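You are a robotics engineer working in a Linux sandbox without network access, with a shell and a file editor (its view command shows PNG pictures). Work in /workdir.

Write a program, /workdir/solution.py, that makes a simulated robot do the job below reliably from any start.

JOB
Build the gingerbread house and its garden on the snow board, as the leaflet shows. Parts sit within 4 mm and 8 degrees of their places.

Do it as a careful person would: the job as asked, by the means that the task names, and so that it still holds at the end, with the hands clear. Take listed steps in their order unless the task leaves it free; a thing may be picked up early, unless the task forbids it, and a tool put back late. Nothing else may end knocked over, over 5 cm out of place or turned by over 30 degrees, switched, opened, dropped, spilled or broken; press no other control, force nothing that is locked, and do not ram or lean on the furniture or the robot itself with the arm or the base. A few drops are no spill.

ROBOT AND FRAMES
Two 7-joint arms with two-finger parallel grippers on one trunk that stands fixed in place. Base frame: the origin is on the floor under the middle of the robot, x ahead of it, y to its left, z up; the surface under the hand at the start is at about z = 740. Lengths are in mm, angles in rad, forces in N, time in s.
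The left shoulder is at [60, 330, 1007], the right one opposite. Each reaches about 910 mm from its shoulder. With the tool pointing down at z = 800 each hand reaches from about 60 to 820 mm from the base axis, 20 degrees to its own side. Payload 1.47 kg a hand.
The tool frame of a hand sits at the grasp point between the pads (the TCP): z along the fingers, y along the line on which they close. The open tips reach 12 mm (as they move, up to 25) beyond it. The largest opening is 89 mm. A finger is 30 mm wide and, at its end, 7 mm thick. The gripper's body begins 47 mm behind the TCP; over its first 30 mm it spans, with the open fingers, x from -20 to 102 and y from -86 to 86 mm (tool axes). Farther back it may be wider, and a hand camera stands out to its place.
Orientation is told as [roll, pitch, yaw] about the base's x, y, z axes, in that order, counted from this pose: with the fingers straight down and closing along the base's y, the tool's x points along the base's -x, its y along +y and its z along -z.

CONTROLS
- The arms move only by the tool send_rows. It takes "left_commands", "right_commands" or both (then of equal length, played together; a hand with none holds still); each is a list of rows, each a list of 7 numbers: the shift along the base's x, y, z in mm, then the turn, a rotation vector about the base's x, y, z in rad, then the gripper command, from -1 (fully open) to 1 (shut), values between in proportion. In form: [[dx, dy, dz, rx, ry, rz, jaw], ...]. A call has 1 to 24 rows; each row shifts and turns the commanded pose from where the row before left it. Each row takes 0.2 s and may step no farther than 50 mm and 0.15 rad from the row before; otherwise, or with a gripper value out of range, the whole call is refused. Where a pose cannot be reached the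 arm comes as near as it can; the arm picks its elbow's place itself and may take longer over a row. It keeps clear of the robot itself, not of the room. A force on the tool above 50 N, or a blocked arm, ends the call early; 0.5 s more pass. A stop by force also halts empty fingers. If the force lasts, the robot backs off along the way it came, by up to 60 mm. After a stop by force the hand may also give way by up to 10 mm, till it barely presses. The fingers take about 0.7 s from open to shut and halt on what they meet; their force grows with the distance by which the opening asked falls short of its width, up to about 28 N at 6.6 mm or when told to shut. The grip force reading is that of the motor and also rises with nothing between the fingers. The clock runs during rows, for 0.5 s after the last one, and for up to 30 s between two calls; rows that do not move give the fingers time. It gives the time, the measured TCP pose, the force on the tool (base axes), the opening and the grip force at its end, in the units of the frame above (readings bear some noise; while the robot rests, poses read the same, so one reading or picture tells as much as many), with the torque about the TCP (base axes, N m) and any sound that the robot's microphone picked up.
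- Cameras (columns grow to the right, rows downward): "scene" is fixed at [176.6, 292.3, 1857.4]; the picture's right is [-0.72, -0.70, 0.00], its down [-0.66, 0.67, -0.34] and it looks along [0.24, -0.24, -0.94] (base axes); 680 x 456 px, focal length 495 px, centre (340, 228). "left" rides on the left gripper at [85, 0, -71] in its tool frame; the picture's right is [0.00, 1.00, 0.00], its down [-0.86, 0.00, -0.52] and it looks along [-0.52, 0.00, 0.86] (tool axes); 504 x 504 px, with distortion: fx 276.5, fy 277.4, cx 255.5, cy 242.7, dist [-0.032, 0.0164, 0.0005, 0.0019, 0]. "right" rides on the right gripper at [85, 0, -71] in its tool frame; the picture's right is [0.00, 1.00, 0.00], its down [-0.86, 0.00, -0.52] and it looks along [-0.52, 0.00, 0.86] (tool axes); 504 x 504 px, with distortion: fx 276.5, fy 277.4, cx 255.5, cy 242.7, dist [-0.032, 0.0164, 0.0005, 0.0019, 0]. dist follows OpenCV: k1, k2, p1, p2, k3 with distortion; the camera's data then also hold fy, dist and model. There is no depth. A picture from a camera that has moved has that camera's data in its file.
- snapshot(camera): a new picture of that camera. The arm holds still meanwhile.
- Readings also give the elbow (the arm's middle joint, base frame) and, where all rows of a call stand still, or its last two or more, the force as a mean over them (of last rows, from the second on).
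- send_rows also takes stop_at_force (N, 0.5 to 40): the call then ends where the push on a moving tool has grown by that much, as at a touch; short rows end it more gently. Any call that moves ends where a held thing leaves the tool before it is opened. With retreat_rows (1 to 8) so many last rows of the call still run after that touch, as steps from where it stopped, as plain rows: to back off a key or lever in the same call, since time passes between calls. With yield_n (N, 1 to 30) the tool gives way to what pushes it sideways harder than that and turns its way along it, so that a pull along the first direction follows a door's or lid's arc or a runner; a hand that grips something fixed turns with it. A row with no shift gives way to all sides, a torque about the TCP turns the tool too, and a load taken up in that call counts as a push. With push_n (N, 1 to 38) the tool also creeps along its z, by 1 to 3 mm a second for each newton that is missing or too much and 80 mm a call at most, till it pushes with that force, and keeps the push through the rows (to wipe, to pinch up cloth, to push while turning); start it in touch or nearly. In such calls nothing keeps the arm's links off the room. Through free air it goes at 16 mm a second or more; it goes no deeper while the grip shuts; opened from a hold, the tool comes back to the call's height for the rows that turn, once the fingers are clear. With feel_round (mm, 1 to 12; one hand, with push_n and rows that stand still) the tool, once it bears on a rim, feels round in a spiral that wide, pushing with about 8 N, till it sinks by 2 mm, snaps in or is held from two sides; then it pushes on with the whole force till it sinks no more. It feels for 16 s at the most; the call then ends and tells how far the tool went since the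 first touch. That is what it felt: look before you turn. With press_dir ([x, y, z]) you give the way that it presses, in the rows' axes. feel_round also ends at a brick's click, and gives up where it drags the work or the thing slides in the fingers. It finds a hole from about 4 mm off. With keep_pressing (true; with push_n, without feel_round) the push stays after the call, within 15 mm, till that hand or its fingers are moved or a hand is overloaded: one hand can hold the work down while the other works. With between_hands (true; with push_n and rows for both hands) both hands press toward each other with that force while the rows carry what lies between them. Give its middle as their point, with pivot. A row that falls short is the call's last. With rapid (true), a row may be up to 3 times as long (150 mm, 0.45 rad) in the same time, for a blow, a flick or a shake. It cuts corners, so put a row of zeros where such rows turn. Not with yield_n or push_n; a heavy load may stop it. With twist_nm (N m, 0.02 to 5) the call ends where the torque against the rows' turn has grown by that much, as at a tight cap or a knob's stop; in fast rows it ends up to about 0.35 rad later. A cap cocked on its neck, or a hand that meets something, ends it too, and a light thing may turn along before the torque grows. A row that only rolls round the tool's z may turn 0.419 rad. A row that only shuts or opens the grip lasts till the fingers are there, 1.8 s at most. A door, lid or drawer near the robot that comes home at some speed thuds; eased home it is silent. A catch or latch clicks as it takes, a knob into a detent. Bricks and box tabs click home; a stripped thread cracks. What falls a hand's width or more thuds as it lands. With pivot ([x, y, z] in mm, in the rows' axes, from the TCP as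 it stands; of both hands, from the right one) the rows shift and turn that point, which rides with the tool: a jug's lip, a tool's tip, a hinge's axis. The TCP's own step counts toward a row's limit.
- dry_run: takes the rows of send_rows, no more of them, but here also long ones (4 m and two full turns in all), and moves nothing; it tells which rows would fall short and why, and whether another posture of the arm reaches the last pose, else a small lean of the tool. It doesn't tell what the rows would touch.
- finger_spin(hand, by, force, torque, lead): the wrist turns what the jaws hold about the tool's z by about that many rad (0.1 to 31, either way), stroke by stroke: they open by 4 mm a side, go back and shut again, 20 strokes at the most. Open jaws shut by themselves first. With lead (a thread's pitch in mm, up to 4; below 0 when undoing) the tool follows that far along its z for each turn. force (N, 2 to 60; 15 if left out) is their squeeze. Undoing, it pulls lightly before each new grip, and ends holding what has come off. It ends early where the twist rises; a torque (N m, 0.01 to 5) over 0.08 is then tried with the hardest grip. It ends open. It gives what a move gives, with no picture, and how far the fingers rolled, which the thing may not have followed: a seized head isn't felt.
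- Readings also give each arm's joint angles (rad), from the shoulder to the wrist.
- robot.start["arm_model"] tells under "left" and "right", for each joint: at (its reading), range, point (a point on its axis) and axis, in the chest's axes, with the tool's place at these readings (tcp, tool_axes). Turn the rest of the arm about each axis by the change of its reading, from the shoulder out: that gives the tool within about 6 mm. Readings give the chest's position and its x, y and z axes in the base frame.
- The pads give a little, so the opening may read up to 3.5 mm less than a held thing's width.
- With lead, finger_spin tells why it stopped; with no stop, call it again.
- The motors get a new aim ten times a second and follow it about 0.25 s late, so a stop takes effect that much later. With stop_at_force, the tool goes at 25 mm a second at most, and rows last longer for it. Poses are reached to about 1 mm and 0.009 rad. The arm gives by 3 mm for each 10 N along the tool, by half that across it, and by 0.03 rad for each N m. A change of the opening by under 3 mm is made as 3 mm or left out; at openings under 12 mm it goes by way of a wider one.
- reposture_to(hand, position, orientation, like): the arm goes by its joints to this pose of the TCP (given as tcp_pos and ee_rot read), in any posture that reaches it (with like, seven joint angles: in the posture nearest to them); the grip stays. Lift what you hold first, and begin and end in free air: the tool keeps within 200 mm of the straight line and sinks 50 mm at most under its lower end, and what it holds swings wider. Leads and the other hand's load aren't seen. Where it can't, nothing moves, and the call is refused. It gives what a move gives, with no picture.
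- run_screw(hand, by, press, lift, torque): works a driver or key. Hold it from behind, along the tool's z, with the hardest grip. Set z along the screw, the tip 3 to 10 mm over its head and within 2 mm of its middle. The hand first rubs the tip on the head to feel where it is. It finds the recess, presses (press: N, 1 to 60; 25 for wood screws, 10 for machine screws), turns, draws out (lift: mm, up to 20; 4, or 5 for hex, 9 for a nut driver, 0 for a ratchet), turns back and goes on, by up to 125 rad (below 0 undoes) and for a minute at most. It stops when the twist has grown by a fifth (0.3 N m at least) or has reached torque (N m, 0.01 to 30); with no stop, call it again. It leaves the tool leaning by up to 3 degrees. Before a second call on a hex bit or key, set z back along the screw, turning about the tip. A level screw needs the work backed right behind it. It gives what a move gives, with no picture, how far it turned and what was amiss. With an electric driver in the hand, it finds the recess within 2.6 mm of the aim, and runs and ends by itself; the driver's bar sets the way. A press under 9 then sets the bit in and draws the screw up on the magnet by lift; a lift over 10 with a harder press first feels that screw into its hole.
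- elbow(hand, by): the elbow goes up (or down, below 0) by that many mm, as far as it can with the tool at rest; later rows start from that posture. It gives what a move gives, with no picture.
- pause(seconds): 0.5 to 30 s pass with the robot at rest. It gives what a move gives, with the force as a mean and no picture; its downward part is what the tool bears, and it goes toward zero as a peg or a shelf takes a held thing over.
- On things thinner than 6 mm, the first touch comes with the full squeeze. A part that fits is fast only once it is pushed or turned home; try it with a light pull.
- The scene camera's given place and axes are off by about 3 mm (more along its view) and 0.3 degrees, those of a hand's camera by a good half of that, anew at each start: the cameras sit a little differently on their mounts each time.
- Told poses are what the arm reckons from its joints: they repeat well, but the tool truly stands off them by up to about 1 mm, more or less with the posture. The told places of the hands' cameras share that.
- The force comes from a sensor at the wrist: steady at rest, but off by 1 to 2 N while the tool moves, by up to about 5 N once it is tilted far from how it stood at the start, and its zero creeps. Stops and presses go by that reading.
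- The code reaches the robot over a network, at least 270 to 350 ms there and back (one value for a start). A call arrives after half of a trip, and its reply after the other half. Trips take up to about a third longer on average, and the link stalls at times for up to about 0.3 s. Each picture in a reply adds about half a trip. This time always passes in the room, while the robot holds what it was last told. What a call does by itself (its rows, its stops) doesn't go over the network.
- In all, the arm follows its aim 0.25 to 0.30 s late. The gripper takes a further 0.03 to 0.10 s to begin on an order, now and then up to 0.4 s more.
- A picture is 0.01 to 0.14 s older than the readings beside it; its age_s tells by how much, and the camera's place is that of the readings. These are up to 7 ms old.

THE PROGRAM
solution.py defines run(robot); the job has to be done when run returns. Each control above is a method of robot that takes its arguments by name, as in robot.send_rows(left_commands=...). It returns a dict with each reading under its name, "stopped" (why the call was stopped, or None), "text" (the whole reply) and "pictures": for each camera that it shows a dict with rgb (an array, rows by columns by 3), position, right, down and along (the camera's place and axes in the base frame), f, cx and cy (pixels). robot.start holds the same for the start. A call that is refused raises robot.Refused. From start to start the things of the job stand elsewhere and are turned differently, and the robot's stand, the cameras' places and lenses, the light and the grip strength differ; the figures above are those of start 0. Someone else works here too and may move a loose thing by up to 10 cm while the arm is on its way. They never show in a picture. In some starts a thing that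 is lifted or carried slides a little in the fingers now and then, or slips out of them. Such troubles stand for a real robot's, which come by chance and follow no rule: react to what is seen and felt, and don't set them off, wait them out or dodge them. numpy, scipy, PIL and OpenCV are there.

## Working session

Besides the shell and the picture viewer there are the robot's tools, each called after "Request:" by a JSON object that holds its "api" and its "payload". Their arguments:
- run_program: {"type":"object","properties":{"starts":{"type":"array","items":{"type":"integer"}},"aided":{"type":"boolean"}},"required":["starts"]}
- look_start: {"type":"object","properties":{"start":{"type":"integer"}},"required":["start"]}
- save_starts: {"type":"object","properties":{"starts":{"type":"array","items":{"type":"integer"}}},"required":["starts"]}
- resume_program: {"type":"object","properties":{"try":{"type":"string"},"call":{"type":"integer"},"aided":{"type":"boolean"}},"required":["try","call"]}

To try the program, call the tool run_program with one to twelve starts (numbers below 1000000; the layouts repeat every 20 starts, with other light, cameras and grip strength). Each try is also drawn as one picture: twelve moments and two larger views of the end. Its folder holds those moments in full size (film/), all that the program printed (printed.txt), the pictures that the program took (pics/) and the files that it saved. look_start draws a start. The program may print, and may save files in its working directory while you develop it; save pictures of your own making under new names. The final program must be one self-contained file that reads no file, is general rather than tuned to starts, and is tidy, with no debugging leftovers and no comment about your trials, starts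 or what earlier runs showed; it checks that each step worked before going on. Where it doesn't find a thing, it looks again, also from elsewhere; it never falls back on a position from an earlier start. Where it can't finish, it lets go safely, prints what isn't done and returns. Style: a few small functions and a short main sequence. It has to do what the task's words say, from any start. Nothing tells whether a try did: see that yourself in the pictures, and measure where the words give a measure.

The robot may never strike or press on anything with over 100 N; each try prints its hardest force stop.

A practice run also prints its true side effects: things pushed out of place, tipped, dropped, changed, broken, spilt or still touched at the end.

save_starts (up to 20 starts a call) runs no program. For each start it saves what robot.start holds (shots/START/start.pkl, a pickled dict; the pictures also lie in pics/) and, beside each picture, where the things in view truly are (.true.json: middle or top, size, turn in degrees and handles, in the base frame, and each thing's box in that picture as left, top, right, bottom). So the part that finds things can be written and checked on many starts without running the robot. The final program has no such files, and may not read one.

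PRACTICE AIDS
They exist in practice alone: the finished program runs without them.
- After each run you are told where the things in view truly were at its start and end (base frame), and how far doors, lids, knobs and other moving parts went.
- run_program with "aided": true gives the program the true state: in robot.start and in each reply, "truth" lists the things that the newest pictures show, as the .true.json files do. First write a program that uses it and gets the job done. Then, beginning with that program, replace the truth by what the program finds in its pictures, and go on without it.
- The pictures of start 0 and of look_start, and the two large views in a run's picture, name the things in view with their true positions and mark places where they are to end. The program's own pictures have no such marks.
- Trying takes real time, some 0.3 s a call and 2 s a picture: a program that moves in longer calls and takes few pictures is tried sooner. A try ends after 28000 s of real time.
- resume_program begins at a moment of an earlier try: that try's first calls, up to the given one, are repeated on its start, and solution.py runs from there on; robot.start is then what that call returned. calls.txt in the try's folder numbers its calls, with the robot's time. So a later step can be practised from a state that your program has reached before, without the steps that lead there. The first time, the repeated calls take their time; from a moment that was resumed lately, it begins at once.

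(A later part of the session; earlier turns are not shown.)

```bash
cd /workdir && cat src/e_job.py
```

```text
# ---------------------------------------------------------------- finding things

ALIKE = [{"chocolate", "ginger"}, {"wood", "baked", "yellow", "not gold"}, {"white", "snow", "striped"}, {"green"},
         {"red", "pink", "rosy", "striped"}, {"printed", "ginger"}, {"printed", "wood", "baked"}]
HOVER = 70


class Scene:
    """Where the things are, as far as the pictures have shown."""

    def __init__(self):
        self.board = Thing("snow board", [BOARD, BOARD_SIDES], at(z=BOARD_Z))
        racks = [Thing("wall rack", [WALL_RACK], at(z=RACK_Z)), Thing("garden rack", [GARDEN_RACK], at(z=RACK_Z))]
        self.leaflet = Thing("leaflet", [LEAFLET], at(z=TABLE_Z), printed=DRAWINGS,
                             blue=[(x, -12, 0) for x in range(-220, 221, 10)])
        self.parts = parts_in_order(*racks)
        self.bases, self.table = [self.board, *racks], False
        self.things = [*self.bases, self.leaflet, *self.parts]

    def known(self, but=None):
        return [t for t in self.things if t is not but and (t.base if isinstance(t.base, Thing) else t).found]

    def group(self, thing):
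        """A thing, and if it is a rack, what stands in it."""
        return [thing, *(p for p in self.parts if p.base is thing is not self.board)]

    def outlines(self, view, thing):
        """A thing's outlines, without what the hand and other parts hide or may be taken for."""
        def in_front(other):
            rays = carry(other.pose, other.solids[0].inside) - view.pose[:3, 3]
            lengths, ray = np.linalg.norm(rays, axis=1), thing.middle - view.pose[:3, 3]
            return lengths[np.argmax(rays @ ray / lengths)] < np.linalg.norm(ray)

        parts = [t for t in self.known(but=thing) if isinstance(t, Part) and (
            not isinstance(thing, Part) or in_front(t) or t.solids[0].colour == thing.solids[0].colour)]
        hidden = view.hidden_by([view.hand, *((s, t.pose) for t in parts for s in t.solids)])
        floor = BOARD_Z + 1 if isinstance(thing, Part) and thing.base else 0.0
        return [outline(view, solid, thing.pose, hidden, floor) for solid in thing.solids]

    def trial(self, views, thing, pose, slack, rounds=1):
        """Fits a thing near a pose; gives the share of its outline that shows, and the better pose."""
        before, held = thing.local, isinstance(thing.base, Arm)
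        for _ in range(rounds):
            thing.put(pose, thing.base)
            frame = thing.base.pose @ at(z=15) if held else level(pose, pose[2, 3])
            outlines = [o for view in views for t in self.group(thing) for o in self.outlines(view, t)]
            motion, share = fit(outlines, frame, slack, squash=0.03 * held)
            pose = motion @ pose
        thing.local = before
        return share, pose

    def confirm(self, view, thing, slack, least=0.45, variants=(at(),)):
        """Measures a thing near where it should be, or near variants of that; tells whether the picture shows it."""
        share, pose = best(self.trial([view], thing, thing.pose @ variant, slack) for variant in variants)
        log(f"   fit {thing.name} d {vec(inv(thing.pose) @ pose)} share {share:.2f} n {fit.total}", error(thing, pose) if isinstance(thing, Part) else "")  # DEV
        record(view, thing, pose)  # DEV
        if share > least:
            thing.put(pose, thing.base)
        return share > least

    def check_hold(self, view, part):
        """Measures how a roof panel hangs in the hand; the other parts are guided by touch."""
        if part.solids[0] is ROOF:
            for drops in ((0, 5, 10), (0,)):
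                self.confirm(view, part, IN_HAND, variants=[at(z=-drop) for drop in drops])

    def check_foot(self, view, part, seat):
        """Measures where the foot of a part that can swing in the fingers stands; gives how far it was off.

        A little of that is no swing for a lollipop, but comes of where its ball sits between the pads.
        """
        rim, foot = seat.world(seat.rim), part.pose @ seat.tip
        reach = 12 if seat.misses else 3
        shifts = np.mgrid[0:1, -reach:reach:0.2, 0:1] if seat.side else np.mgrid[-20:20:0.2, -5:5:0.2, 0:1]
        shifts, hidden = shifts.reshape(3, -1).T @ rim[:3, :3].T, view.hidden_by([(OPENINGS, self.board.pose)])
        shift, clarity = foot_shift(view, part.solids[-1], part.pose, foot, shifts, hidden)
        log(f"   foot {(rim[:3, :3].T @ shift).round(1)} {clarity:.2f}")  # DEV
        uv = foot_shift.uv  # DEV
        if not seat.side:
            shift = shift - foot_shift(view, HOLE, rim, rim, shifts[np.linalg.norm(shifts, axis=1) < 5], 0 * hidden)[0]
            log(f"   less hole {(rim[:3, :3].T @ shift).round(1)}")  # DEV
            uv = np.r_[uv, foot_shift.uv]  # DEV
        record(view, part, part.pose, uv)  # DEV
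        if clarity < 0.2:
            return 0.0 if seat.side else np.inf
        lever = (part.pose @ part.grip.tool @ at(z=fingertip(part.grip.width)))[2, 3] - foot[2, 3] + 18
        swing = shift if seat.side else shift * (1 - 1.5 / max(np.linalg.norm(shift), 1.5))
        turn = from_vector(np.r_[foot[:3, 3] + shift, np.cross(swing, [0, 0, 1 / lever])])
        part.put(turn @ at(*-foot[:3, 3]) @ part.pose, part.base)
        return np.linalg.norm(shift)

    def marks(self, thing, plan):
        """Points by colour of a thing, of the bright parts that stand in it, and of the table around it."""
        marks = {}
        for t in [t for t in self.group(thing) if t is thing or t.solids[0] is not DOOR]:
            for colour, points in [(t.solids[0].colour, t.solids[0].inside), *t.signs.items()]:
                marks.setdefault(colour, []).extend(carry(t.pose, points))
        margin = carry(thing.pose, thing.points)[:, None, :2] + circle(8 if any(thing.sway) else 14, sides=8)
        ring = cv2.convexHull(np.float32(margin.reshape(-1, 2)))[:, 0]
        marks.setdefault("blue", Solid("blue", slab([ring], TABLE_Z + 6, TABLE_Z + 6), spacing=1).points)
        return {colour: carry(inv(plan), np.random.default_rng(0).permutation(points)[:70]) for colour, points in marks.items()}

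    def chances(self, view, thing, colours):
        """Where a view shows edges and these colours, other than on known things; those may stand in for the blue table."""
        known, hand, maps = self.known(but=thing), view.hidden_by([view.hand]), {}
        bodies = sorted(((s, t.pose) for t in known for s in t.solids), key=lambda body: carry(body[1], body[0].middle)[2])
        topmost = np.max([0 * hand, *(rank * binary_fill_holes(view.cover([body])) for rank, body in enumerate(bodies, 1))], 0)
        for colour in reversed(colours):
            ranks = [rank for rank, (s, _) in enumerate(bodies, 1) if s is LEAFLET or any({colour, s.colour} <= kind for kind in ALIKE)]
            alike, faint = widened(np.isin(topmost, ranks)), (0.55 if all(thing.sway) else 0.25) * view.maps[colour]
            maps[colour] = np.where(alike > 0, view.maps.get("surely " + colour, faint), view.maps[colour])
        maps["blue"] = np.maximum(view.maps["blue"], widened(topmost > 0) * (0.9 - view.maps[colour] * (1 - alike)))
        drawn = hand.copy()
        for t in known:
            for u, v in view.project(carry(t.pose, t.points)).clip(-9, 999).round().astype(int):
                cv2.circle(drawn, (u, v), 2, 1.0, -1)
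        maps = {colour: np.where(hand > 0, np.float32(0.1), m) for colour, m in maps.items()}
        return maps | {"edges": edge_map(view.rgb) * (1 - 0.8 * drawn[..., None])}

    def find(self, views, thing, near, radius, seats=()):
        """Searches pictures for a thing that is loose or in one of the seats; tells whether it was found.

        Board and racks are rather shifted than turned.
        """
        steady, before, thing.found = thing.found and not isinstance(thing, Part), thing.local, False
        dump_find(self, views, thing, near, radius)  # DEV
        start = thing.local = thing.lying if any(thing.sway) else before
        plan = at(*carry(start, thing.points).mean(0))
        body = np.hstack([solid.edges for solid in thing.solids])[:, ::1 + len(thing.points) // 150] @ start[:3, :3].T
        body[0], marks = body[0] + (start - plan)[:3, 3], self.marks(thing, plan)
        seats = [(base, local) for base, local in seats if base]
        search = Search(views, [self.chances(view, thing, marks) for view in views], marks, plan[2, 3],
                        body, relief(self.known(but=thing)), thing.sway)

        def judge(local, doubt, base=None):
            thing.base, thing.local = base, local
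            slack = IN_SLOT if base else thing.slack
            pose = self.trial(views, thing, thing.pose, slack, rounds=2)[1]
            shares = np.array([self.trial([view], thing, pose, np.minimum(slack, ROUGH))[:1] for view in views])
            place = place_of(pose @ inv(start) @ plan)[None]
            doubt *= (1.15 if slack is TUMBLED else 1) * (2 if steady and apart(before, pose)[1] > 45 else 1)
            doubt *= 1 + bool(seats) * 0.5 * np.hypot(*(place[0, :2] - near)) / radius
            score = search.pooled(place, search.likeness(place) ** 2 * shares * search.sharpness(place))[0] / doubt
            log(f"   find {thing.name} {base and base.name} {vec(pose)} like {search.likeness(place)[:, 0].round(2)} sharp {search.sharpness(place)[:, 0].round(2)} shares {shares[:, 0].round(2)} -> {score:.2f}", error(thing, pose) if isinstance(thing, Part) else "", level=2)  # DEV
            return score, pose, base

        thing.found = True
        hints = [place_of(base.pose @ local @ at(-pitch / 4, 0, abs(pitch) / 4, roll, pitch) @ inv(start) @ plan)
                 for base, local in seats if all(thing.sway) for roll in (-20, 0, 20) for pitch in (-70, -45, -20, 0, 20, 45, 70)]
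        places = search.run(near, radius, hints)
        results = [judge(at(*place) @ inv(plan) @ start, doubt) for place, doubt in places]
        thing.local = best(results)[1]
        turns = [at(*thing.middle) @ at(yaw=yaw) @ at(*-thing.middle) @ thing.pose for yaw in (90, 180, 270)]
        results += [judge(turn, 1.0) for turn in (turns if thing.slack is LOOSE else turns[1:2])]
        results += [judge(local, 0.75, base) for base, local in seats]
        score, pose, base = best(results)
        thing.found = score > 0.16
        thing.put(*((pose, base) if thing.found else (before, None)))
        log(f"   found {thing.name} {base and base.name} {vec(pose)} {score:.2f}", error(thing, pose) if isinstance(thing, Part) else "")  # DEV
        return thing.found

    def allot_roofs(self):
        """Gives each roof panel the side of the house that is nearer to it."""
        first, second = (part for part in self.parts if part.solids[0] is ROOF)
        if (first.middle[1] > second.middle[1]) != (self.board.pose[1, 0] < 0):
            first.goals, second.goals = second.goals, first.goals

    def is_built(self, part):
        gaps = [(np.linalg.norm(carry(goal, part.solids[0].middle) - carry(part.local, part.solids[0].middle)),
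                 apart(goal, part.local)[1]) for goal in part.goals]
        return part.base is self.board and any(gap < 5.5 and angle < 8 for gap, angle in gaps)

    def obstacles(self, part):
        """The relief of the other things, with a wall at the table's edge."""
        return np.where(self.table, relief(self.known(but=part)), np.float32(100))

    def room(self, part, height):
        """For each cell of a relief, how far it is from what stands higher than this over the table."""
        return 2 * cv2.distanceTransform(np.uint8(self.obstacles(part) < height), cv2.DIST_L2, 5)

    def way_out(self, part):
        """The shift that takes a part away from the things that stand in its way."""
        points, shifts = carry(part.pose, part.points), circle(70)
        room = self.room(part, points[:, 2].min() - TABLE_Z + 4)
        ways = points[:, :2] + (shifts[:, None] * np.linspace(0.1, 1, 14)[:, None])[:, :, None]
        crowding = sample(np.exp(-room / 20) + 5 * (room < 3), cells(ways)).sum((1, 2))
        return at(*shifts[crowding.argmin()])

    def free_spots(self, part):
        """A few places on the table, near to a part, with room to lay it down."""
        spots, chosen = np.mgrid[300:641:20, -440:441:20].reshape(2, -1).T, []
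        merit = np.minimum(sample(self.room(part, 1), cells(spots)), np.ptp(part.points, axis=0).max() / 2 + 60)
        merit -= np.hypot(*(spots - part.middle[:2]).T) / 30
        for _ in range(3):
            chosen.append(spots[merit.argmax()])
            merit[np.hypot(*(spots - chosen[-1]).T) < 110] = -np.inf
        return chosen

    def clearance(self, tool, width, way, but):
        """The least gap between a hand and the things around it, at a pose and on its way up from there."""
        boxes = hand_boxes(width)
        corners = carry(tool, boxes[:, CORNERS])
        heights = (corners[..., 2] - TABLE_Z - sample(relief(self.bases), cells(corners))).min(1)
        if heights.min() < -1:
            return 0.0
        points = np.vstack([carry(t.pose, np.r_[s.points[::2], s.inside[::2]]) for t in self.known(but) for s in t.solids])
        points = points[(np.linalg.norm(points - tool[:3, 3], axis=1) < 330) & (points[:, 2] > corners[..., 2].min() + 1.2)]
        points = np.vstack([carry(inv(way(tool, height)), points) for height in (0, 25, 50)])
        outside = np.maximum(boxes[:, None, :3] - points, points - boxes[:, None, 3:])
        return np.linalg.norm(outside.clip(0), axis=2).min(initial=heights[4:].min() - 10)


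def best(results):
    return max(results, key=lambda result: result[0])


# ---------------------------------------------------------------- building

class Builder:
    """Carries the parts to the board."""

    def __init__(self, robot):
        self.arms, self.scene = [Arm(robot, "left"), Arm(robot, "right")], Scene()
        self.turns, self.setbacks = cycle([30, 150, 270, 70, 190, 310, 110, 230, 350]), Counter()

    def use(self, arm):
        for other in self.arms:
            if other is not arm:
                other.park()

    def overview(self, arm, pose):
        self.use(arm)
        if all(part.base is not arm for part in self.scene.parts):
            arm.set_width(89)
        arm.travel(pose @ DOWN)
        return arm.look()

    def survey(self):
        """Finds what is missing on the table, from further places if need be."""
        for x, y in ((375, 170), (500, 330), (300, 100)):
            views = [self.overview(arm, at(x, y * arm.sign, 1180, yaw=12 * arm.sign)) for arm in self.arms[::-1]]
            self.scene.table |= table_in(views)
            for thing in self.scene.things:
                if not thing.found:
                    self.scene.find(views, thing, (520, 0), 650)
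            if all(thing.found for thing in self.scene.things):
                break

    def look_around(self, part):
        """Searches for a part from three sides of where it was last, open ones first; tells whether it was found."""
< truncated lines 253-296 >
...oses()), arm, grip, seat) for seat in seats]
        return min(options, key=lambda option: option[0])

    def locate(self, arm, thing):
        """Measures a loose thing from where the hand is, searching for it if need be; gives the view if it stayed."""
        expected, view, scene = thing.pose, arm.look(), self.scene
        if isinstance(thing, Part):
            seen = scene.confirm(view, thing, thing.slack, 0.35 if all(thing.sway) else 0.45 if any(thing.sway) else 0.65)
        else:
            seen = scene.confirm(view, thing, CLOSE, 0.7) or scene.confirm(view, thing, LOOSE)
        if not seen and any(thing.sway):
            raise Failure("it is not in its place")
        if seen or scene.find([view], thing, thing.middle[:2], 130):
            return view if max(apart(expected, thing.pose)) < 15 else None
        self.survey()
        if not thing.found:
            raise Failure(f"the {thing.name} is not to be seen")

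    def drag(self, part):
        """Draws a part into the open, with the shut fingers pressed on it."""
        solid, goal = part.solids[0], self.scene.way_out(part) @ part.pose
        spots = carry(part.pose, 0.5 * (solid.middle + solid.points[::len(solid.points) // 12]))
        touches = [Grip(0, 0, inv(part.pose) @ at(*spot, yaw=yaw)) for spot in spots for yaw in range(0, 360, 45)]
        _, arm, touch, _ = self.plan(part, lifted(part.pose, 4), touches, [Seat(part, None, goal)])
        if arm is not None:
            tool = part.pose @ touch.tool
            self.use(arm)
            arm.set_width(0)
            arm.travel(lifted(tool, HOVER))
            if not arm.feel(lifted(tool, 10), force=3) and arm.feel(lifted(tool, -8), step=1):
                arm.send(arm.rows([goal @ inv(part.pose) @ arm.pose], 4), push_n=STATE["cfg"].get("push", 5))
            log("   drag", arm.side, vec(part.pose @ touch.tool), vec(arm.pose), arm.force())  # DEV
            arm.move(lifted(arm.pose, HOVER))

    def approach(self, arm, part, grip):
        """Brings a hand over a part; tells whether the part is seen where the hand expects it."""
        self.use(arm)
        arm.set_width(grip.opening)
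        arm.travel(lifted(part.pose @ grip.tool, HOVER))
        view, leans = self.locate(arm, part.base or part), (0, -6, 6) if grip.width < 10 else [0]
        if view and part.base and not self.scene.confirm(view, part, IN_SLOT, 0.35, [at(roll=lean) for lean in leans]):
            raise Failure("it is not in its place")
        return bool(view)

    def pick(self, arm, part, grip):
        tool = part.pose @ grip.tool
        arm.feel(withdrawn(tool, 45), step=10, force=5)
        if arm.feel(withdrawn(tool, 3), force=3):
            raise Failure("the fingers met something on the way down")
        arm.move(tool)
        if not arm.grip(grip.width, grip.force):
            raise Failure("the fingers missed it")
        if part.solids[0] is CANE:
            self.scene.things.append(Thing("candy stick's rest", [CANE_REST], level(part.pose, RACK_Z)))
            self.scene.things[-1].found = True
        part.base, part.local, part.grip = arm, inv(grip.tool), grip
        arm.move(lifted(arm.pose, 16), step=4)
        arm_drop(part)  # DEV

    def press(self, arm, part, pose, **options):
        """Moves a held part toward a pose, till it bears with a force that its grip can take."""
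        options = {"step": part.grip.force / 9, "force": 1 + part.grip.force / 4.5} | options
        arm.feel(pose @ inv(part.local), **options)
        if not arm.holds:
            raise Failure("it slipped out of the fingers")

    def touch(self, arm, part, seat, aim, depth):
        """Lowers a part gently till it stands, and gives its offset.  A stop above the rim is tried again."""
        for _ in range(3):
            before = seat.offset(part.pose)[2]
            self.press(arm, part, seat.pose(*aim, -depth), step=0.45, force=1.5, yield_n=1.2)
            offset = seat.offset(part.pose)
            log(f"   touch {aim} at {offset.round(1)} F {arm.force()}")  # DEV
            if offset[2] < 1 or before - offset[2] < 0.7:
                break
        return offset

    def back_off(self, arm, part, seat, height):
        arm.move(seat.shifted(arm.pose, 0, 0, height - seat.offset(part.pose)[2]), step=5)

    def hover(self, arm, part, seat):
        """Carries a part over its seat; tells whether the seat's base is seen there."""
        arm.travel(lifted(seat.pose() @ inv(part.local), HOVER))
        view = self.locate(arm, seat.base)
        log(f"   hand {part.name} pinch {arm.pinch} width {arm.width}", error(part))  # DEV
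        if view:
            self.scene.check_hold(view, part)
            arm_drop(part, "drop2", [1, 2])  # DEV
            arm.move(lifted(seat.pose() @ inv(part.local), 35))
        return bool(view)

    def gauge(self, arm, part, seat):
        """Sets a part down beside its hole, to learn where its foot is; tells whether the base has stayed."""
        self.press(arm, part, seat.pose(*seat.beside, 16), step=4, force=2)
        height, view = self.touch(arm, part, seat, seat.beside, 8)[2], arm.look()
        stayed = self.scene.confirm(view, seat.base, CLOSE)
        log(f"   gauge {seat.offset(part.pose).round(1)}", error(part))  # DEV
        part.put(lifted(part.pose, -seat.offset(part.pose)[2]), arm)
        swing = self.scene.check_foot(view, part, seat) if part.grip.width > 10 and seat.base is self.scene.board else 0
        if stayed and (height < -6 or swing > 10):
            raise Failure("it hangs askew in the fingers")
        return stayed

    def find_hole(self, arm, part, seat):
        """Dips a part's tip where the hole is likeliest, till it sinks in."""
        for _ in range(8):
            aim = seat.next_aim()
            arm.move(lifted(arm.pose, 3.5), seat.pose(*aim, 2.5) @ inv(part.local), step=4)
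            x, y, z = self.touch(arm, part, seat, aim, 5)
            if z < -2.5:
                return True
            part.put(lifted(part.pose, -np.clip(z, -0.4, 0.4)), arm)
            seat.misses.append((x, y, 0.85))
        return False

    def right_up(self, arm, part, seat):
        """Slides a plate's corner to the end of the slot, and turns the plate upright about it."""
        self.press(arm, part, seat.shifted(part.pose, 7.5 * seat.side, 0, 0.4), step=0.6, force=2.5)
        log(f"   slide {seat.offset(part.pose).round(1)} F {arm.force()}")  # DEV
        edge = at(*carry(part.pose @ seat.tip, [0, 0, 4]), yaw=heading(seat.base.pose))
        self.press(arm, part, edge @ at(z=-4) @ inv(seat.tip), step=1.2, yield_n=1.2)
        log(f"   upright {vec(inv(seat.world(seat.goal)) @ part.pose)} F {arm.force()}")  # DEV

    def push_home(self, arm, part, seat):
        """Pushes a part down, giving way to what guides it; tells whether it came to its goal."""
        short = seat.offset(part.pose)[2] + seat.depth
        for _ in range(3):
            self.press(arm, part, seat.shifted(part.pose, 0, 0, -short - 5), yield_n=1.2)
            before, short = short, seat.offset(part.pose)[2] + seat.depth
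            log(f"   push {vec(inv(seat.world(seat.goal)) @ part.pose)} F {arm.force()}")  # DEV
            if short < 1.5 or before - short < 1:
                break
        return short < max(4, 0.3 * seat.depth)

    def slot_in(self, arm, part, seat):
        if not (self.gauge(arm, part, seat) and self.find_hole(arm, part, seat)):
            return False
        if seat.side:
            self.right_up(arm, part, seat)
        return self.push_home(arm, part, seat)

    def lower_in(self, arm, part, seat):
        """Lowers a part onto those that guide it, and tries beside that where it stands on a rim."""
        self.press(arm, part, seat.pose(0, 0, 12), step=3, force=2)
        view = arm.look()
        if not self.scene.confirm(view, seat.base, CLOSE):
            return False
        self.scene.check_hold(view, part)
        for _ in range(8):
            aim, height = seat.next_aim(), seat.offset(part.pose)[2]
            self.press(arm, part, seat.pose(*aim, height), step=0.6, force=2)
            if height > 0:
                self.touch(arm, part, seat, aim, 1)
            log(f"   aim {aim} at {seat.offset(part.pose).round(1)}", error(part))  # DEV
            if self.push_home(arm, part, seat):
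                return True
            seat.misses.append((*aim, 0.85))
            self.back_off(arm, part, seat, seat.offset(part.pose)[2] + 3)
        return False

    def release(self, arm, part, base):
        part.put(part.pose, base)
        arm.set_width(arm.width + 9)
        arm.move(arm.pose @ at(z=-30) if part.solids[0] is ROOF else lifted(arm.pose, 30), step=10)
        arm.move(lifted(arm.pose, 40))

    def set_down(self, arm, part, seat):
        """Lays a held part on the table, or fits it into its seat."""
        if seat.base is None:
            arm.travel(lifted(seat.goal @ inv(part.local), 40))
            self.press(arm, part, lifted(seat.goal, 12), step=4, force=2)
            self.press(arm, part, lifted(seat.goal, -3), step=0.8, force=2)
            return self.release(arm, part, None)
        for _ in range(4):
            if self.hover(arm, part, seat):
                if (self.slot_in if seat.in_hole else self.lower_in)(arm, part, seat):
                    return self.release(arm, part, seat.base)
                self.back_off(arm, part, seat, 14)
                seat.misses = [(x, y, 0.7 * certainty) for x, y, certainty in seat.misses]
        raise Failure("it does not go in")

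    def table_seats(self, part, stance):
        stance = at(*-carry(stance, part.solids[0].middle)[:2]) @ stance
        return [Seat(part, None, at(*spot, yaw=yaw) @ stance)
                for spot in self.scene.free_spots(part) for yaw in range(0, 360, 45)]

    def put_back(self, arm, part, source):
        """Frees the hand of a part: into the slot that it came from, or else onto a free place of the table."""
        with suppress(OutOfReach):
            arm.move(lifted(arm.pose, 15), step=5)
        seats = [source] if source.base else self.table_seats(part, part.lying)
        cost, seat = min(((self.cost(arm, part, part.grip, *seat.poses()), seat) for seat in seats), key=lambda o: o[0])
        if cost < np.inf:
            self.set_down(arm, part, seat)

    def transfer(self, part, grips, seats):
        """Takes a part to one of the seats, unless it turns out to have been moved."""
        cost, arm, grip, seat = self.plan(part, part.pose, grips, seats)
        if arm is None or test_drag(part):  # DEV
            log("   NO GRIP", arm)  # DEV
            arm = None  # DEV
        if arm is None:
            if part.base is None:
                self.drag(part)
            raise Failure("no grip reaches both its place and its goal")
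        log(f"  plan {part.name}: {arm.side} cost {cost:.2f} grip {grips.index(grip)} goal {vec(seat.goal)}")  # DEV
        try:
            if self.approach(arm, part, grip):
                source = Seat(part, part.base, part.local)
                self.pick(arm, part, grip)
                self.set_down(arm, part, seat)
                self.check(arm, part, seat)
        except Failure as trouble:
            log("   FAIL transfer", trouble, arm.pinch, arm.width)  # DEV
            self.setbacks[arm, grip] += 0.7
            if part.base is arm and arm.holds:
                self.put_back(arm, part, source)
            raise

    def check(self, arm, part, seat):
        """Looks whether a part has stayed where it was put."""
        part.local = seat.goal
        if seat.base:
            view = arm.look()
            self.scene.confirm(view, seat.base, CLOSE)
            if not self.scene.confirm(view, part, ON_BOARD, 0.3):
                part.lose()

    def stages(self, part):
        """Grips and seats for a part: first its goal, then places that are ever further from that."""
        grips, board = part.grips + part.turning_grips, self.scene.board
        yield part.grips, [Seat(part, board, goal) for goal in part.goals]
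        if part.solids[0] in SPANS:
            steady = [grip for grip in grips if grip.width < 10 or part.solids[0] is not GABLE]
            yield steady, self.table_seats(part, at(z=TABLE_Z))
            yield part.grips, [Seat(part, board, stand) for stand in part.stands]
        yield grips, self.table_seats(part, part.lying)

    def next_stage(self, part):
        """The best stage that a part can be brought to, with those of its seats from which it goes on well."""
        later = []
        for grips, seats in self.stages(part):
            if later:
                costs = [min(self.plan(part, seat.world(seat.goal), *stage)[0] for stage in later) for seat in seats]
                seats = [seat for seat, cost in zip(seats, costs) if cost < min(costs) + 1]
            if self.plan(part, part.pose, grips, seats)[0] < (np.inf if part.base else 5.5):
                break
            later.append((grips, seats[::1 + len(seats) // 12]))
        return grips, seats

    def build(self, part):
        """Builds a part in, beginning anew after a mishap; tells whether it is at its goal."""
        for _ in range(20):
            log(f"== {part.name}")  # DEV
            if STATE["t"] > config(self).get("cap", 2400): return False  # DEV
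            try:
                if not self.in_sight(part):
                    return False
                if not self.scene.is_built(part):
                    self.transfer(part, *self.next_stage(part))
            except Failure as trouble:
                print(f"Trouble with the {part.name}: {trouble}")
                log("   FAIL", trouble, error(part))  # DEV
                self.let_go(part)
            if self.scene.is_built(part):
                return True
        return False

    def let_go(self, part):
        """Sets a part down right where it is, if a hand still holds it, and takes the hands up."""
        for arm in self.arms:
            with suppress(Failure):
                if part.base is arm and arm.holds:
                    arm.feel(lifted(arm.pose, TABLE_Z - arm.pose[2, 3]), step=3)
            with suppress(Failure):
                if arm.pose[2, 3] < 1000:
                    arm.set_width(arm.width + 9)
                    arm.feel(lifted(arm.pose, 70), force=10)
        part.lose()


def run(robot):
    robot = Logged(robot)  # DEV
    builder = Builder(robot)
    with suppress(Failure):
        builder.survey()
    builder.scene.allot_roofs()
    parts = builder.scene.parts
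    for index, part in enumerate(parts):
        if not wanted(builder, index): continue  # DEV
        if not builder.build(part):
            print("Not built in:", ", ".join(left.name for left in parts[index:]))
            if give_up(builder, part): continue  # DEV
            break
    for arm in builder.arms:
        with suppress(Failure):
            arm.park()
    finish(robot, builder)  # DEV
```

```bash
cd /workdir && sed -n 248,300p src/e_job.py
```

```text
            if all(thing.found for thing in self.scene.things):
                break

    def look_around(self, part):
        """Searches for a part from three sides of where it was last, open ones first; tells whether it was found."""
        spot, scene = part.middle[:2], self.scene
        part.lose()
        arm, heights, aim = self.arms[int(spot[1] < 0)], relief(scene.known()), np.array([[*spot, BOARD_Z + 15]])
        poses = [arm.viewpoint(spot, next(self.turns)) for _ in range(5)]
        poses.sort(key=lambda pose: not unblocked(heights, aim, (pose @ DOWN @ arm.mount)[:3, 3])[0])
        views = [self.overview(arm, pose) for pose in poses[:3]]
        for base in scene.bases:
            if np.hypot(*(base.middle[:2] - spot)) < 200:
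                if not any(scene.confirm(view, base, LOOSE) for view in views) and base is scene.board:
                    scene.find(views, base, base.middle[:2], 150)
        return scene.find(views, part, spot, 250, [(scene.board, part.goals[0]), part.home])

    def recover(self, part):
        """Searches for a part that is not where it should be; tells whether it was found."""
        for _ in range(2):
            if self.look_around(part):
                return True
            self.survey()
        return self.look_around(part)

    def in_sight(self, part):
        """Searches for the board and a part, unless their places are known; tells whether they now are."""
        if not self.scene.board.found:
            self.survey()
        return self.scene.board.found and ((part.base or part).found or self.recover(part))

    def cost(self, arm, part, grip, *poses, opening=8, way=lifted):
        """How awkward it is to have a part in this grip at these poses, to open further there, and to come from above."""
        tools = [pose @ grip.tool for pose in poses]
        if tools[0][2, 2] > -0.45:
            return np.inf
        strain = arm.posture(tools[0])[1] + arm.posture(lifted(tools[-1], HOVER))[1]
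        gap = min(self.scene.clearance(tool, grip.width + opening, way, part) for tool in tools) if strain < np.inf else 0
        return strain + np.exp(-gap / 3) if gap > 1 else np.inf

    def plan(self, part, source, grips, seats):
        """The cost, arm, grip and seat that suit both ends of a part's way best."""
        options = [(np.inf, None, None, None)]
        for arm in self.arms:
            for grip in grips:
                taking = self.cost(arm, part, grip, source, opening=14, way=withdrawn)
                taking += grip.drawback + self.setbacks[arm, grip]
                if taking < min(option[0] for option in options):
                    options += [(taking + self.cost(arm, part, grip, *seat.poses()), arm, grip, seat) for seat in seats]
        return min(options, key=lambda option: option[0])

    def locate(self, arm, thing):
        """Measures a loose thing from where the hand is, searching for it if need be; gives the view if it stayed."""
```

```bash
cd /workdir && cat src/c_arm.py src/d_things.py
```

```text
# ---------------------------------------------------------------- the arms

TRAVEL_Z, WRIST = 1040.0, 247.0
JAW_WIDTHS, JAW_COMMANDS = [0, 7.9, 22, 44.8, 66.8, 88.7], [0.975, 0.8, 0.5, 0, -0.5, -1]


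class Failure(Exception):
    """A step did not work."""


class OutOfReach(Failure):
    """An arm could not get where it was sent."""


class Arm:
    """One arm with its hand and camera: what it reads, where it can reach, and its moves."""

    def __init__(self, robot, side):
        self.robot, self.side, self.sign = robot, side, 1 if side == "left" else -1
        start, model = robot.start, robot.start["arm_model"][side]
        chest, self.tool = at(*start["chest position"]), at(*model["tcp"])
        chest[:3, :3], self.tool[:3, :3] = np.transpose(start["chest axes"]), np.transpose(model["tool_axes"])
        self.tool = chest @ self.tool
        self.points, self.axes = carry(chest, model["point"]), model["axis"] @ chest[:3, :3].T
        self.zero, self.limits = np.array(model["at"]), np.transpose(model["range"])
        self.read(start)
        self.jaw, self.gains, self.trust = -1.0, 1.0, 0.0
        self.mount = inv(self.pose) @ told_pose(start["pictures"][side])

    def ask(self, control, **arguments):
        try:
            return getattr(self.robot, control)(**arguments)
        except self.robot.Refused as refusal:
            raise Failure(f"{control} was refused for the {self.side} arm: {refusal}") from refusal

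    def read(self, reply):
        self.pose = at(*reply[self.side + "_tcp_pos"], *np.degrees(reply[self.side + "_ee_rot"])) @ DOWN
        self.joints = np.array(reply[self.side + "_joint angles"])
        self.width, self.pinch = reply[self.side + "_gripper_width"], reply[self.side + "_gripper_force"]
        self.reply = reply  # DEV

    @property
    def holds(self):
        return self.pinch > 1.2 and self.width > 3

    def force(self): return np.array(self.reply[self.side + "_contact_force"])  # DEV
    def calibrate(self, picture):
        self.gains = white_balance(picture["rgb"])
        mount, share = camera_mount(View(picture, self.gains, self.pose @ self.mount), self.pose)
        if share > self.trust:
            self.mount, self.trust = mount, share

    def look(self):
        self.read(self.ask("pause", seconds=0.5))
        picture = self.ask("snapshot", camera=self.side)["pictures"][self.side]
        if self.width > 88:
            self.calibrate(picture)
        view = View(picture, self.gains, self.pose @ self.mount)
        view.hand = hand_solid(self.width), self.pose
        view.pic, view.gains, view.width = STATE["pic"], self.gains, self.width  # DEV
        return view

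    def forward(self, joints):
        """The tool's pose at these joint angles, and how it moves with each of them."""
        pose, points, axes = np.eye(4), [], []
        for point, axis, angle in zip(self.points, self.axes, joints - self.zero):
            points.append(carry(pose, point))
            axes.append(pose[:3, :3] @ axis)
            turn = from_vector(np.r_[point, axis * angle])
            turn[:3, 3] -= turn[:3, :3] @ point
            pose = pose @ turn
        pose = pose @ self.tool
        return pose, np.c_[np.cross(axes, pose[:3, 3] - points), axes].T

    def posture(self, tool):
        """Joint angles that reach a pose with the elbow up, and their strain (infinite out of reach)."""
        x, y = (tool[:3, 3] - self.points[0])[:2]
        joints = np.array([np.arctan2(y, x) * self.axes[0, 2], 0.3, 0, 1.8, 0, 0.9, 0])
        scale, pull = np.array([0.005] * 3 + [1] * 3), np.array([0, 0, 2, 0, 1, 0, 0]) * 1e-3
        joints[6] = between(self.forward(joints)[0], tool)[5] * np.sign(self.forward(joints)[1][5, 6])
        for _ in range(30):
            pose, slopes = self.forward(joints)
            error, slopes = between(pose, tool) * scale, slopes * scale[:, None]
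            step = np.linalg.solve(slopes.T @ slopes + np.diag(pull + 2e-3), slopes.T @ error - pull * joints)
            joints += step / max(1, np.abs(step).max() / 0.5)
            if np.abs(step).max() < 0.004:
                break
        joints[6] = (joints[6] + np.pi) % (2 * np.pi) - np.pi
        margins = np.r_[joints - self.limits[0], self.limits[1] - joints, joints[3] - 0.75]
        if np.abs(error).max() > 0.012 or margins.min() < 0:
            return joints, np.inf
        awkward = joints[2] ** 2 + joints[4] ** 2 + joints[0] ** 2 + 5 * np.exp(-abs(joints[5]) / 0.2)
        across = -self.sign * carry(tool, [0, 0, -WRIST])[1]
        return joints, np.exp(-margins / 0.15).sum() + 0.1 * awkward + np.exp((across - 260) / 30)

    def ceiling(self, pose):
        """How high the tool can go over this place, turned as it is."""
        wrist = carry(pose, [0, 0, -WRIST]) - self.points[0]
        return pose[2, 3] - wrist[2] + np.sqrt(max(0.0, 615 ** 2 - (np.hypot(*wrist[:2]) - 76) ** 2))

    def viewpoint(self, spot, turn):
        """A place and heading from which the camera sees a spot aslant, turned that far from looking outward."""
        shoulder = self.points[0, :2]
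        x, y = spot - shoulder
        pose = at(*spot, TRAVEL_Z, yaw=np.degrees(np.arctan2(y, x)) + turn * self.sign) @ at(-110)
        reach = np.hypot(*(pose[:2, 3] - shoulder))
        pose[:2, 3] = shoulder + (pose[:2, 3] - shoulder) * np.clip(reach, 300, 580) / reach
        return pose

    def rows(self, path, step):
        """Rows along a path; they are short where it leads down among the things."""
        rows = []
        for a, b in zip([self.pose, *path], path):
            change = between(a, b)
            length = min(step, 20) if change[2] < -10 and b[2, 3] < 980 else step
            count = int(np.ceil(max(np.linalg.norm(change[:3]) / length, np.linalg.norm(change[3:]) / 0.14, 1)))
            rows += [[*map(float, change / count), self.jaw]] * count
        return rows

    def send(self, rows, **options):
        """Plays rows; tells why they were stopped, if they were."""
        for first in range(0, len(rows), 24):
            reply = self.ask("send_rows", **{self.side + "_commands": rows[first:first + 24]}, **options)
            self.read(reply)
            if reply["stopped"]:
                return reply["stopped"]
            if "out of reach" in reply["text"]:
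                raise OutOfReach(f"the {self.side} arm does not get there")

    def move(self, *path, step=45):
        stopped = self.send(self.rows(path, step) + [[0, 0, 0, 0, 0, 0, self.jaw]] * 2)
        if stopped:
            raise Failure(stopped)
        gap, angle = apart(self.pose, path[-1])
        if gap > 8 or angle > 3:
            raise OutOfReach(f"the {self.side} arm fell short by {gap:.0f} mm and {angle:.0f} degrees")

    def feel(self, goal, step=5, force=2, **options):
        """Moves till the hand touches something; tells whether it did."""
        stopped = self.send(self.rows([goal], step), stop_at_force=force, **options)
        if stopped and "force" not in stopped:
            raise Failure(stopped)
        return bool(stopped)

    def set_width(self, *widths):
        for width in widths:
            self.jaw = float(np.interp(width, JAW_WIDTHS, JAW_COMMANDS))
            self.send([[0, 0, 0, 0, 0, 0, self.jaw]])

    def grip(self, width, force):
        """Closes on a thing of this width, no further than that force needs; tells whether it holds it."""
        for more in (0.8, 1.5, 2.2):
            self.set_width(width + 4, width - more - force / 4.2)
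            log(f"   grip {more} width {self.width} force {self.pinch}")  # DEV
            if self.pinch > 0.7 * force:
                break
        return self.pinch > 0.4 * force and abs(self.width - width) < 4

    def route(self, goal, joints):
        """A way up, across and down to a pose, along which the hand turns as the joints allow."""
        path, count = [], int(2 + min(16, np.abs(joints - self.joints).max() / 0.25))
        for s in np.linspace(0, 1, count):
            pose = self.forward(self.joints + s * (joints - self.joints))[0] if 0 < s < 1 else (goal if s else self.pose).copy()
            pose[:3, 3] = self.pose[:3, 3] + s * (goal - self.pose)[:3, 3]
            path.append(lifted(pose, max(0.0, min(TRAVEL_Z, self.ceiling(pose)) - pose[2, 3])))
        return [*path, goal]

    def travel(self, goal):
        """Goes to a pose over the things on the table, in another posture if need be."""
        if np.hypot(*(goal - self.pose)[:2, 3]) < 30 and apart(self.pose, goal)[1] < 20:
            return self.move(goal)
        joints = self.posture(goal)[0]
        path = self.route(goal, joints)
        legs = [[*map(float, between(a, b)), self.jaw] for a, b in zip([self.pose, *path], path)]
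        with suppress(OutOfReach):
            if "fall short" not in self.ask("dry_run", **{self.side + "_commands": legs})["text"]:
                return self.move(*path)
            self.move(path[0])
        log("   reposture:", self.joints, joints)  # DEV
        angles = Rotation.from_matrix((goal @ DOWN)[:3, :3]).as_euler("xyz")
        self.read(self.ask("reposture_to", hand=self.side, position=path[-2][:3, 3].tolist(),
                           orientation=angles.tolist(), like=joints.tolist()))
        self.move(goal)

    def park(self):
        homes = [at(300, 520 * self.sign, 1100, yaw=yaw * self.sign) @ DOWN for yaw in range(70, 370, 30)]
        if apart(self.pose, homes[0])[0] > 20:
            self.travel(min(homes, key=lambda home: abs(self.posture(home)[0][6] - self.joints[6])))


# ---------------------------------------------------------------- the things of the job

# How far a thing may be from its known pose: mm along and degrees about three axes.
LOOSE, TUMBLED, CLOSE = [8, 8, 0.6, 0.2, 0.2, 5], [5, 5, 3, 4, 4, 5], [1.5, 1.5, 0.6, 0.2, 0.2, 0.6]
IN_SLOT, ON_BOARD, IN_HAND = [1, 0.7, 0.5, 1.5, 0.5, 0.5], [2, 2, 3, 3, 3, 3], [3, 0.1, 3, 1, 6, 2]
ROUGH = [3, 3, 1, 0.5, 0.5, 1]


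# Where a plate can be held by its rim: first a span for the pads' corners, then some for their whole width.
SPANS = {GABLE: [(73, at(z=92)), (73, at(z=102))],
         WALL: [(60, at(x, z=30, pitch=90)) for x in (0, 0, -24, 24)],
         DOOR: [(32, at(z=35)), (32, at(z=36)), (32, at(z=20)), (60, at(z=30, pitch=90))],
         LOWER_TREE: [(45, at(z=32)), (45, at(z=36)), (57.6, at(z=16)), (55, at(z=27.5, pitch=90))],
         UPPER_TREE: [(31, at(z=39.5)), (45, at(z=26)), (57.6, at(z=10)), (68, at(z=34, pitch=90))],
         FENCE: [(64, at(z=31)), (64, at(z=20)), (44, at(z=22, pitch=90))]}


class Thing:
    """A thing with its pose relative to its base: the board, a rack, an arm, or None for the table.

    signs holds, by colour, further points of it that help to tell it from other things.
    """

    def __init__(self, name, solids, local, base=None, **signs):
        self.name, self.solids, self.local, self.base, self.signs = name, solids, local, base, signs
        self.found, self.sway = base is not None, (0, 0)
        self.points = np.vstack([solid.points for solid in solids])

    @property
    def pose(self):
        return self.local if self.base is None else self.base.pose @ self.local

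    @property
    def middle(self):
        return carry(self.pose, self.solids[0].middle)

    @property
    def slack(self):
        return LOOSE

    def put(self, pose, base):
        self.base, self.local = base, pose if base is None else inv(base.pose) @ pose


class Part(Thing):
    """A thing to be built in.

    It may stand at any of goals on the board.  Unless that is in a slot or hole of the board, it
    goes in against its own z, by depth, if it is within play.  lying is its pose on the table, and
    freedom tells whether it can come to lie rolled and pitched.  grips can build it in, or at least stand
    it up at one of stands; turning_grips can only put it down anew.
    """

    def __init__(self, name, solids, local, base, goals, lying, grips, turning_grips=(),
                 depth=0, play=(2.5, 2.5), freedom=(1, 1), **signs):
        super().__init__(name, solids, local, base, **signs)
        self.goals, self.lying, self.depth, self.play, self.freedom = goals, lying, depth, play, freedom
        self.grips, self.turning_grips = grips, list(turning_grips)
        self.home, self.stands, self.grip = (base, local), [], None

    @property
    def slack(self):
        return TUMBLED if self.sway[0] and self.pose[2, :3] @ self.lying[2, :3] < 0.999 else LOOSE

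    def lose(self):
        """Forgets all but where it was last."""
        self.put(at(*self.middle[:2]) @ self.lying, None)
        self.found, self.sway = False, self.freedom


class Grip:
    """A way to hold a part: the opening, the force, the fingertips' pose in its frame, and how much less it is liked."""

    def __init__(self, width, force, tips, drawback=0.0):
        self.width, self.force, self.drawback = width, force, drawback
        self.tool = tips @ DOWN @ at(z=-fingertip(width))
        self.opening = max(28, width + 14)


class Seat:
    """A part's goal on a base, and the way into it.  Offsets count from the rim, where the part's tip enters.

    A plate goes into a slot with one corner ahead, a little inside of the slot's end on that side.
    """

    def __init__(self, part, base, goal):
        points = carry(goal, part.points)
        bottom = points[:, 2].min()
        self.base, self.goal, self.in_hole, self.misses = base, goal, base is not None and bottom < -5, []
        self.depth, self.play, self.side, self.lean = part.depth, part.play, 0, at()
        end = goal if part.depth else level(goal, goal[2, 3])
        self.doubt = 2 + 1.5 * np.array(part.play)
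        if self.in_hole:
            foot = points[points[:, 2] < bottom + 3]
            (x, y, _), half = (foot.min(0) + foot.max(0)) / 2, np.ptp(foot[:, 0]) / 2
            self.depth = -bottom
            if half < 5:
                self.play, self.doubt, end = (0.7, 0.7), (3.5, 2.2), level(goal, bottom)
                self.beside = 0, -np.copysign(11, goal[1, 1])
            else:
                self.play, self.doubt, self.beside, self.side = (20, 0.6), (30, 2.8), (0, -8), 1 if x > -1 else -1
                self.lean = at(x=-3.5 * self.side, pitch=self.side * np.degrees(3 / half))
                end = at(x + self.side * half, y, bottom)
        self.tip, self.rim = inv(goal) @ end, end @ at(z=self.depth)

    def next_aim(self):
        """The likeliest offset of the opening, given where it was missed and how surely."""
        spots = np.mgrid[-8:8.1:0.25, -8:8.1:0.25].transpose(1, 2, 0)
        chance = (1 + ((spots / self.doubt) ** 2).sum(2)) ** -3

        def hits(aim):
            return np.exp(-(((spots - aim) / self.play) ** 4).sum(2))

        for *miss, certainty in self.misses:
            chance *= 1 - certainty * hits(miss)
        return spots.reshape(-1, 2)[cv2.filter2D(chance, -1, hits(0), borderType=cv2.BORDER_CONSTANT).argmax()]

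    def world(self, pose):
        return pose if self.base is None else self.base.pose @ pose

    def poses(self):
        """Where the hand needs room for this seat.  On the table the fingertips may arrive before the part."""
        return [self.world(self.goal), self.pose()] if self.base else [lifted(self.goal, 4)]

    def pose(self, x=0.0, y=0.0, z=0.0):
        return self.world(self.rim @ at(x, y, z) @ self.lean @ inv(self.tip))

    def offset(self, pose):
        return (inv(self.world(self.rim)) @ pose @ self.tip)[:3, 3] - self.lean[:3, 3]

    def shifted(self, pose, *shift):
        rim = self.world(self.rim)
        return rim @ at(*shift) @ inv(rim) @ pose


def face_grips(height):
    return [Grip(6, 18, at(z=height, pitch=lean, yaw=yaw), abs(lean) / 100)
            for yaw in (0, 180) for lean in (0, -20, 20, -32, 32, -45, 45, -60, 60)]


def edge_grips(width, force, out, leans):
    return [Grip(width, force, at(0, side * out * np.sign(lean), 17.5 + 15.7 * np.sin(np.radians(abs(lean))),
                                  pitch=lean, yaw=90 * side), 0.3 * rank)
            for side in (-1, 1) for rank, lean in enumerate(leans)]


def corner_grips(width, force, spot, inset, yaws, leans, drawback=1.5):
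    """Grips on a lying part, at a spot of it that lies inset from the pads' lowest corner."""
    return [Grip(width, force, spot @ at(pitch=lean, yaw=yaw) @ at(x=(inset - 15.7) * np.sign(lean), z=-inset),
                 drawback + abs(lean - leans[0]) / 50 + abs(np.sin(np.radians(yaw)))) for yaw in yaws for lean in leans]


def rim_grips(force, spans, yaws, leans):
    """Grips across a plate that does not stand, from either face; a span is a width and the place of its middle."""
    return [grip for width, spot in spans for face in both_ways(at()) for inset in (2.1, 6)
            for grip in corner_grips(width, force, face @ spot @ at(pitch=-90, yaw=-90), inset, yaws, leans, 2.6 - inset / 10)]


def both_ways(pose):
    return [pose, pose @ at(yaw=180)]


def parts_in_order(wall_rack, garden_rack):
    """The parts as the leaflet lists them; the board's x points right and its y to the back."""
    def racked(name, solid, rack, x, y, goal, grips, depth=0):
        force, (narrow, *wide) = min(16, grips[0].force), SPANS[solid]
        turning = rim_grips(force, [narrow], (0, 180), (35, -35)) + rim_grips(force, wide, (0, 180), [0])
        part = Part(name, [solid], at(x, y, -11), rack, both_ways(goal), at(z=TABLE_Z + 3, roll=90),
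                    grips + rim_grips(force, [narrow], [0], (52, 44)), turning + face_grips(28) * (solid is DOOR), depth)
        if solid is WALL:
            part.stands = [at(x, -82, 50, yaw=yaw) @ at(30, pitch=-90) for x in (-85, 85) for yaw in (0, 180)]
        return part

    def roof(side):
        goal = at(0, 23, 122.5, yaw=90 * side) @ at(roll=45) @ at(y=-47.5)
        grips = [Grip(18, 6.5, at(0, 4.5, 8.5, yaw=yaw), yaw % 180 / 60) for yaw in (0, 90, 180, 270)]
        return Part("roof panel", [ROOF, KNOB], at(z=TABLE_Z), None, [goal], at(z=TABLE_Z), grips,
                    depth=12, play=(1.2, 2.5), pink=KNOB.inside)

    def lollipop(colour, x):
        lying, hold = at(z=TABLE_Z + 11, pitch=78), (22, 17, at(pitch=-78), 6.6)
        part = Part(colour + " lollipop", [ball(colour), STICK], lying, None,
                    [at(x, -80, 32, yaw=yaw) for yaw in range(0, 360, 15)], lying, corner_grips(*hold, [0], (52, 43)),
                    corner_grips(*hold, (0, 25, -25, 180, 155, 205), (0, 20, -20)), freedom=(0, 1), white=STICK.inside)
        part.lose()
        return part

    rolls = [at(roll=roll, yaw=yaw) for roll in (0, 10, -10, 20, -20) for yaw in (0, 180)]
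    return [
        *(racked("gable", GABLE, wall_rack, 0, y, at(0, row, -12), face_grips(98)) for y, row in ((57, 68), (19, -22))),
        *(racked("side wall", WALL, wall_rack, 0, y, at(x, 23, 0, yaw=90), face_grips(34), 73)
          for y, x in ((-19, 43), (-57, -43))),
        racked("door", DOOR, garden_rack, -55, -20, at(0, -35, -12), edge_grips(32, 20, 8.5, (-25, -32, 40))),
        roof(-1), roof(1),
        Part("candy stick", [CANE], at(z=758), None, [at(0, 23, 131, yaw=90) @ turn for turn in rolls], at(z=TABLE_Z + 6),
             [Grip(12, 11, turn @ at(z=-3.5), abs(turn[2, 1])) for turn in rolls], freedom=(0, 1), rosy=CANE.inside),
        *(racked("lower tree", LOWER_TREE, garden_rack, 50, y, at(x, -22, -12), face_grips(26))
          for x, y in ((-113, -60), (113, -20))),
        *(racked("upper tree", UPPER_TREE, garden_rack, 50, y, at(x, -22, 1, yaw=90), face_grips(46), 42)
          for x, y in ((-113, 20), (113, 60))),
        *(racked("fence", FENCE, garden_rack, -55, y, at(x, -82, -12), edge_grips(64, 13, 0, (0, -8, -15, 35)))
          for x, y in ((-85, 20), (85, 60))),
        lollipop("red", -27), lollipop("yellow", 27)]
```

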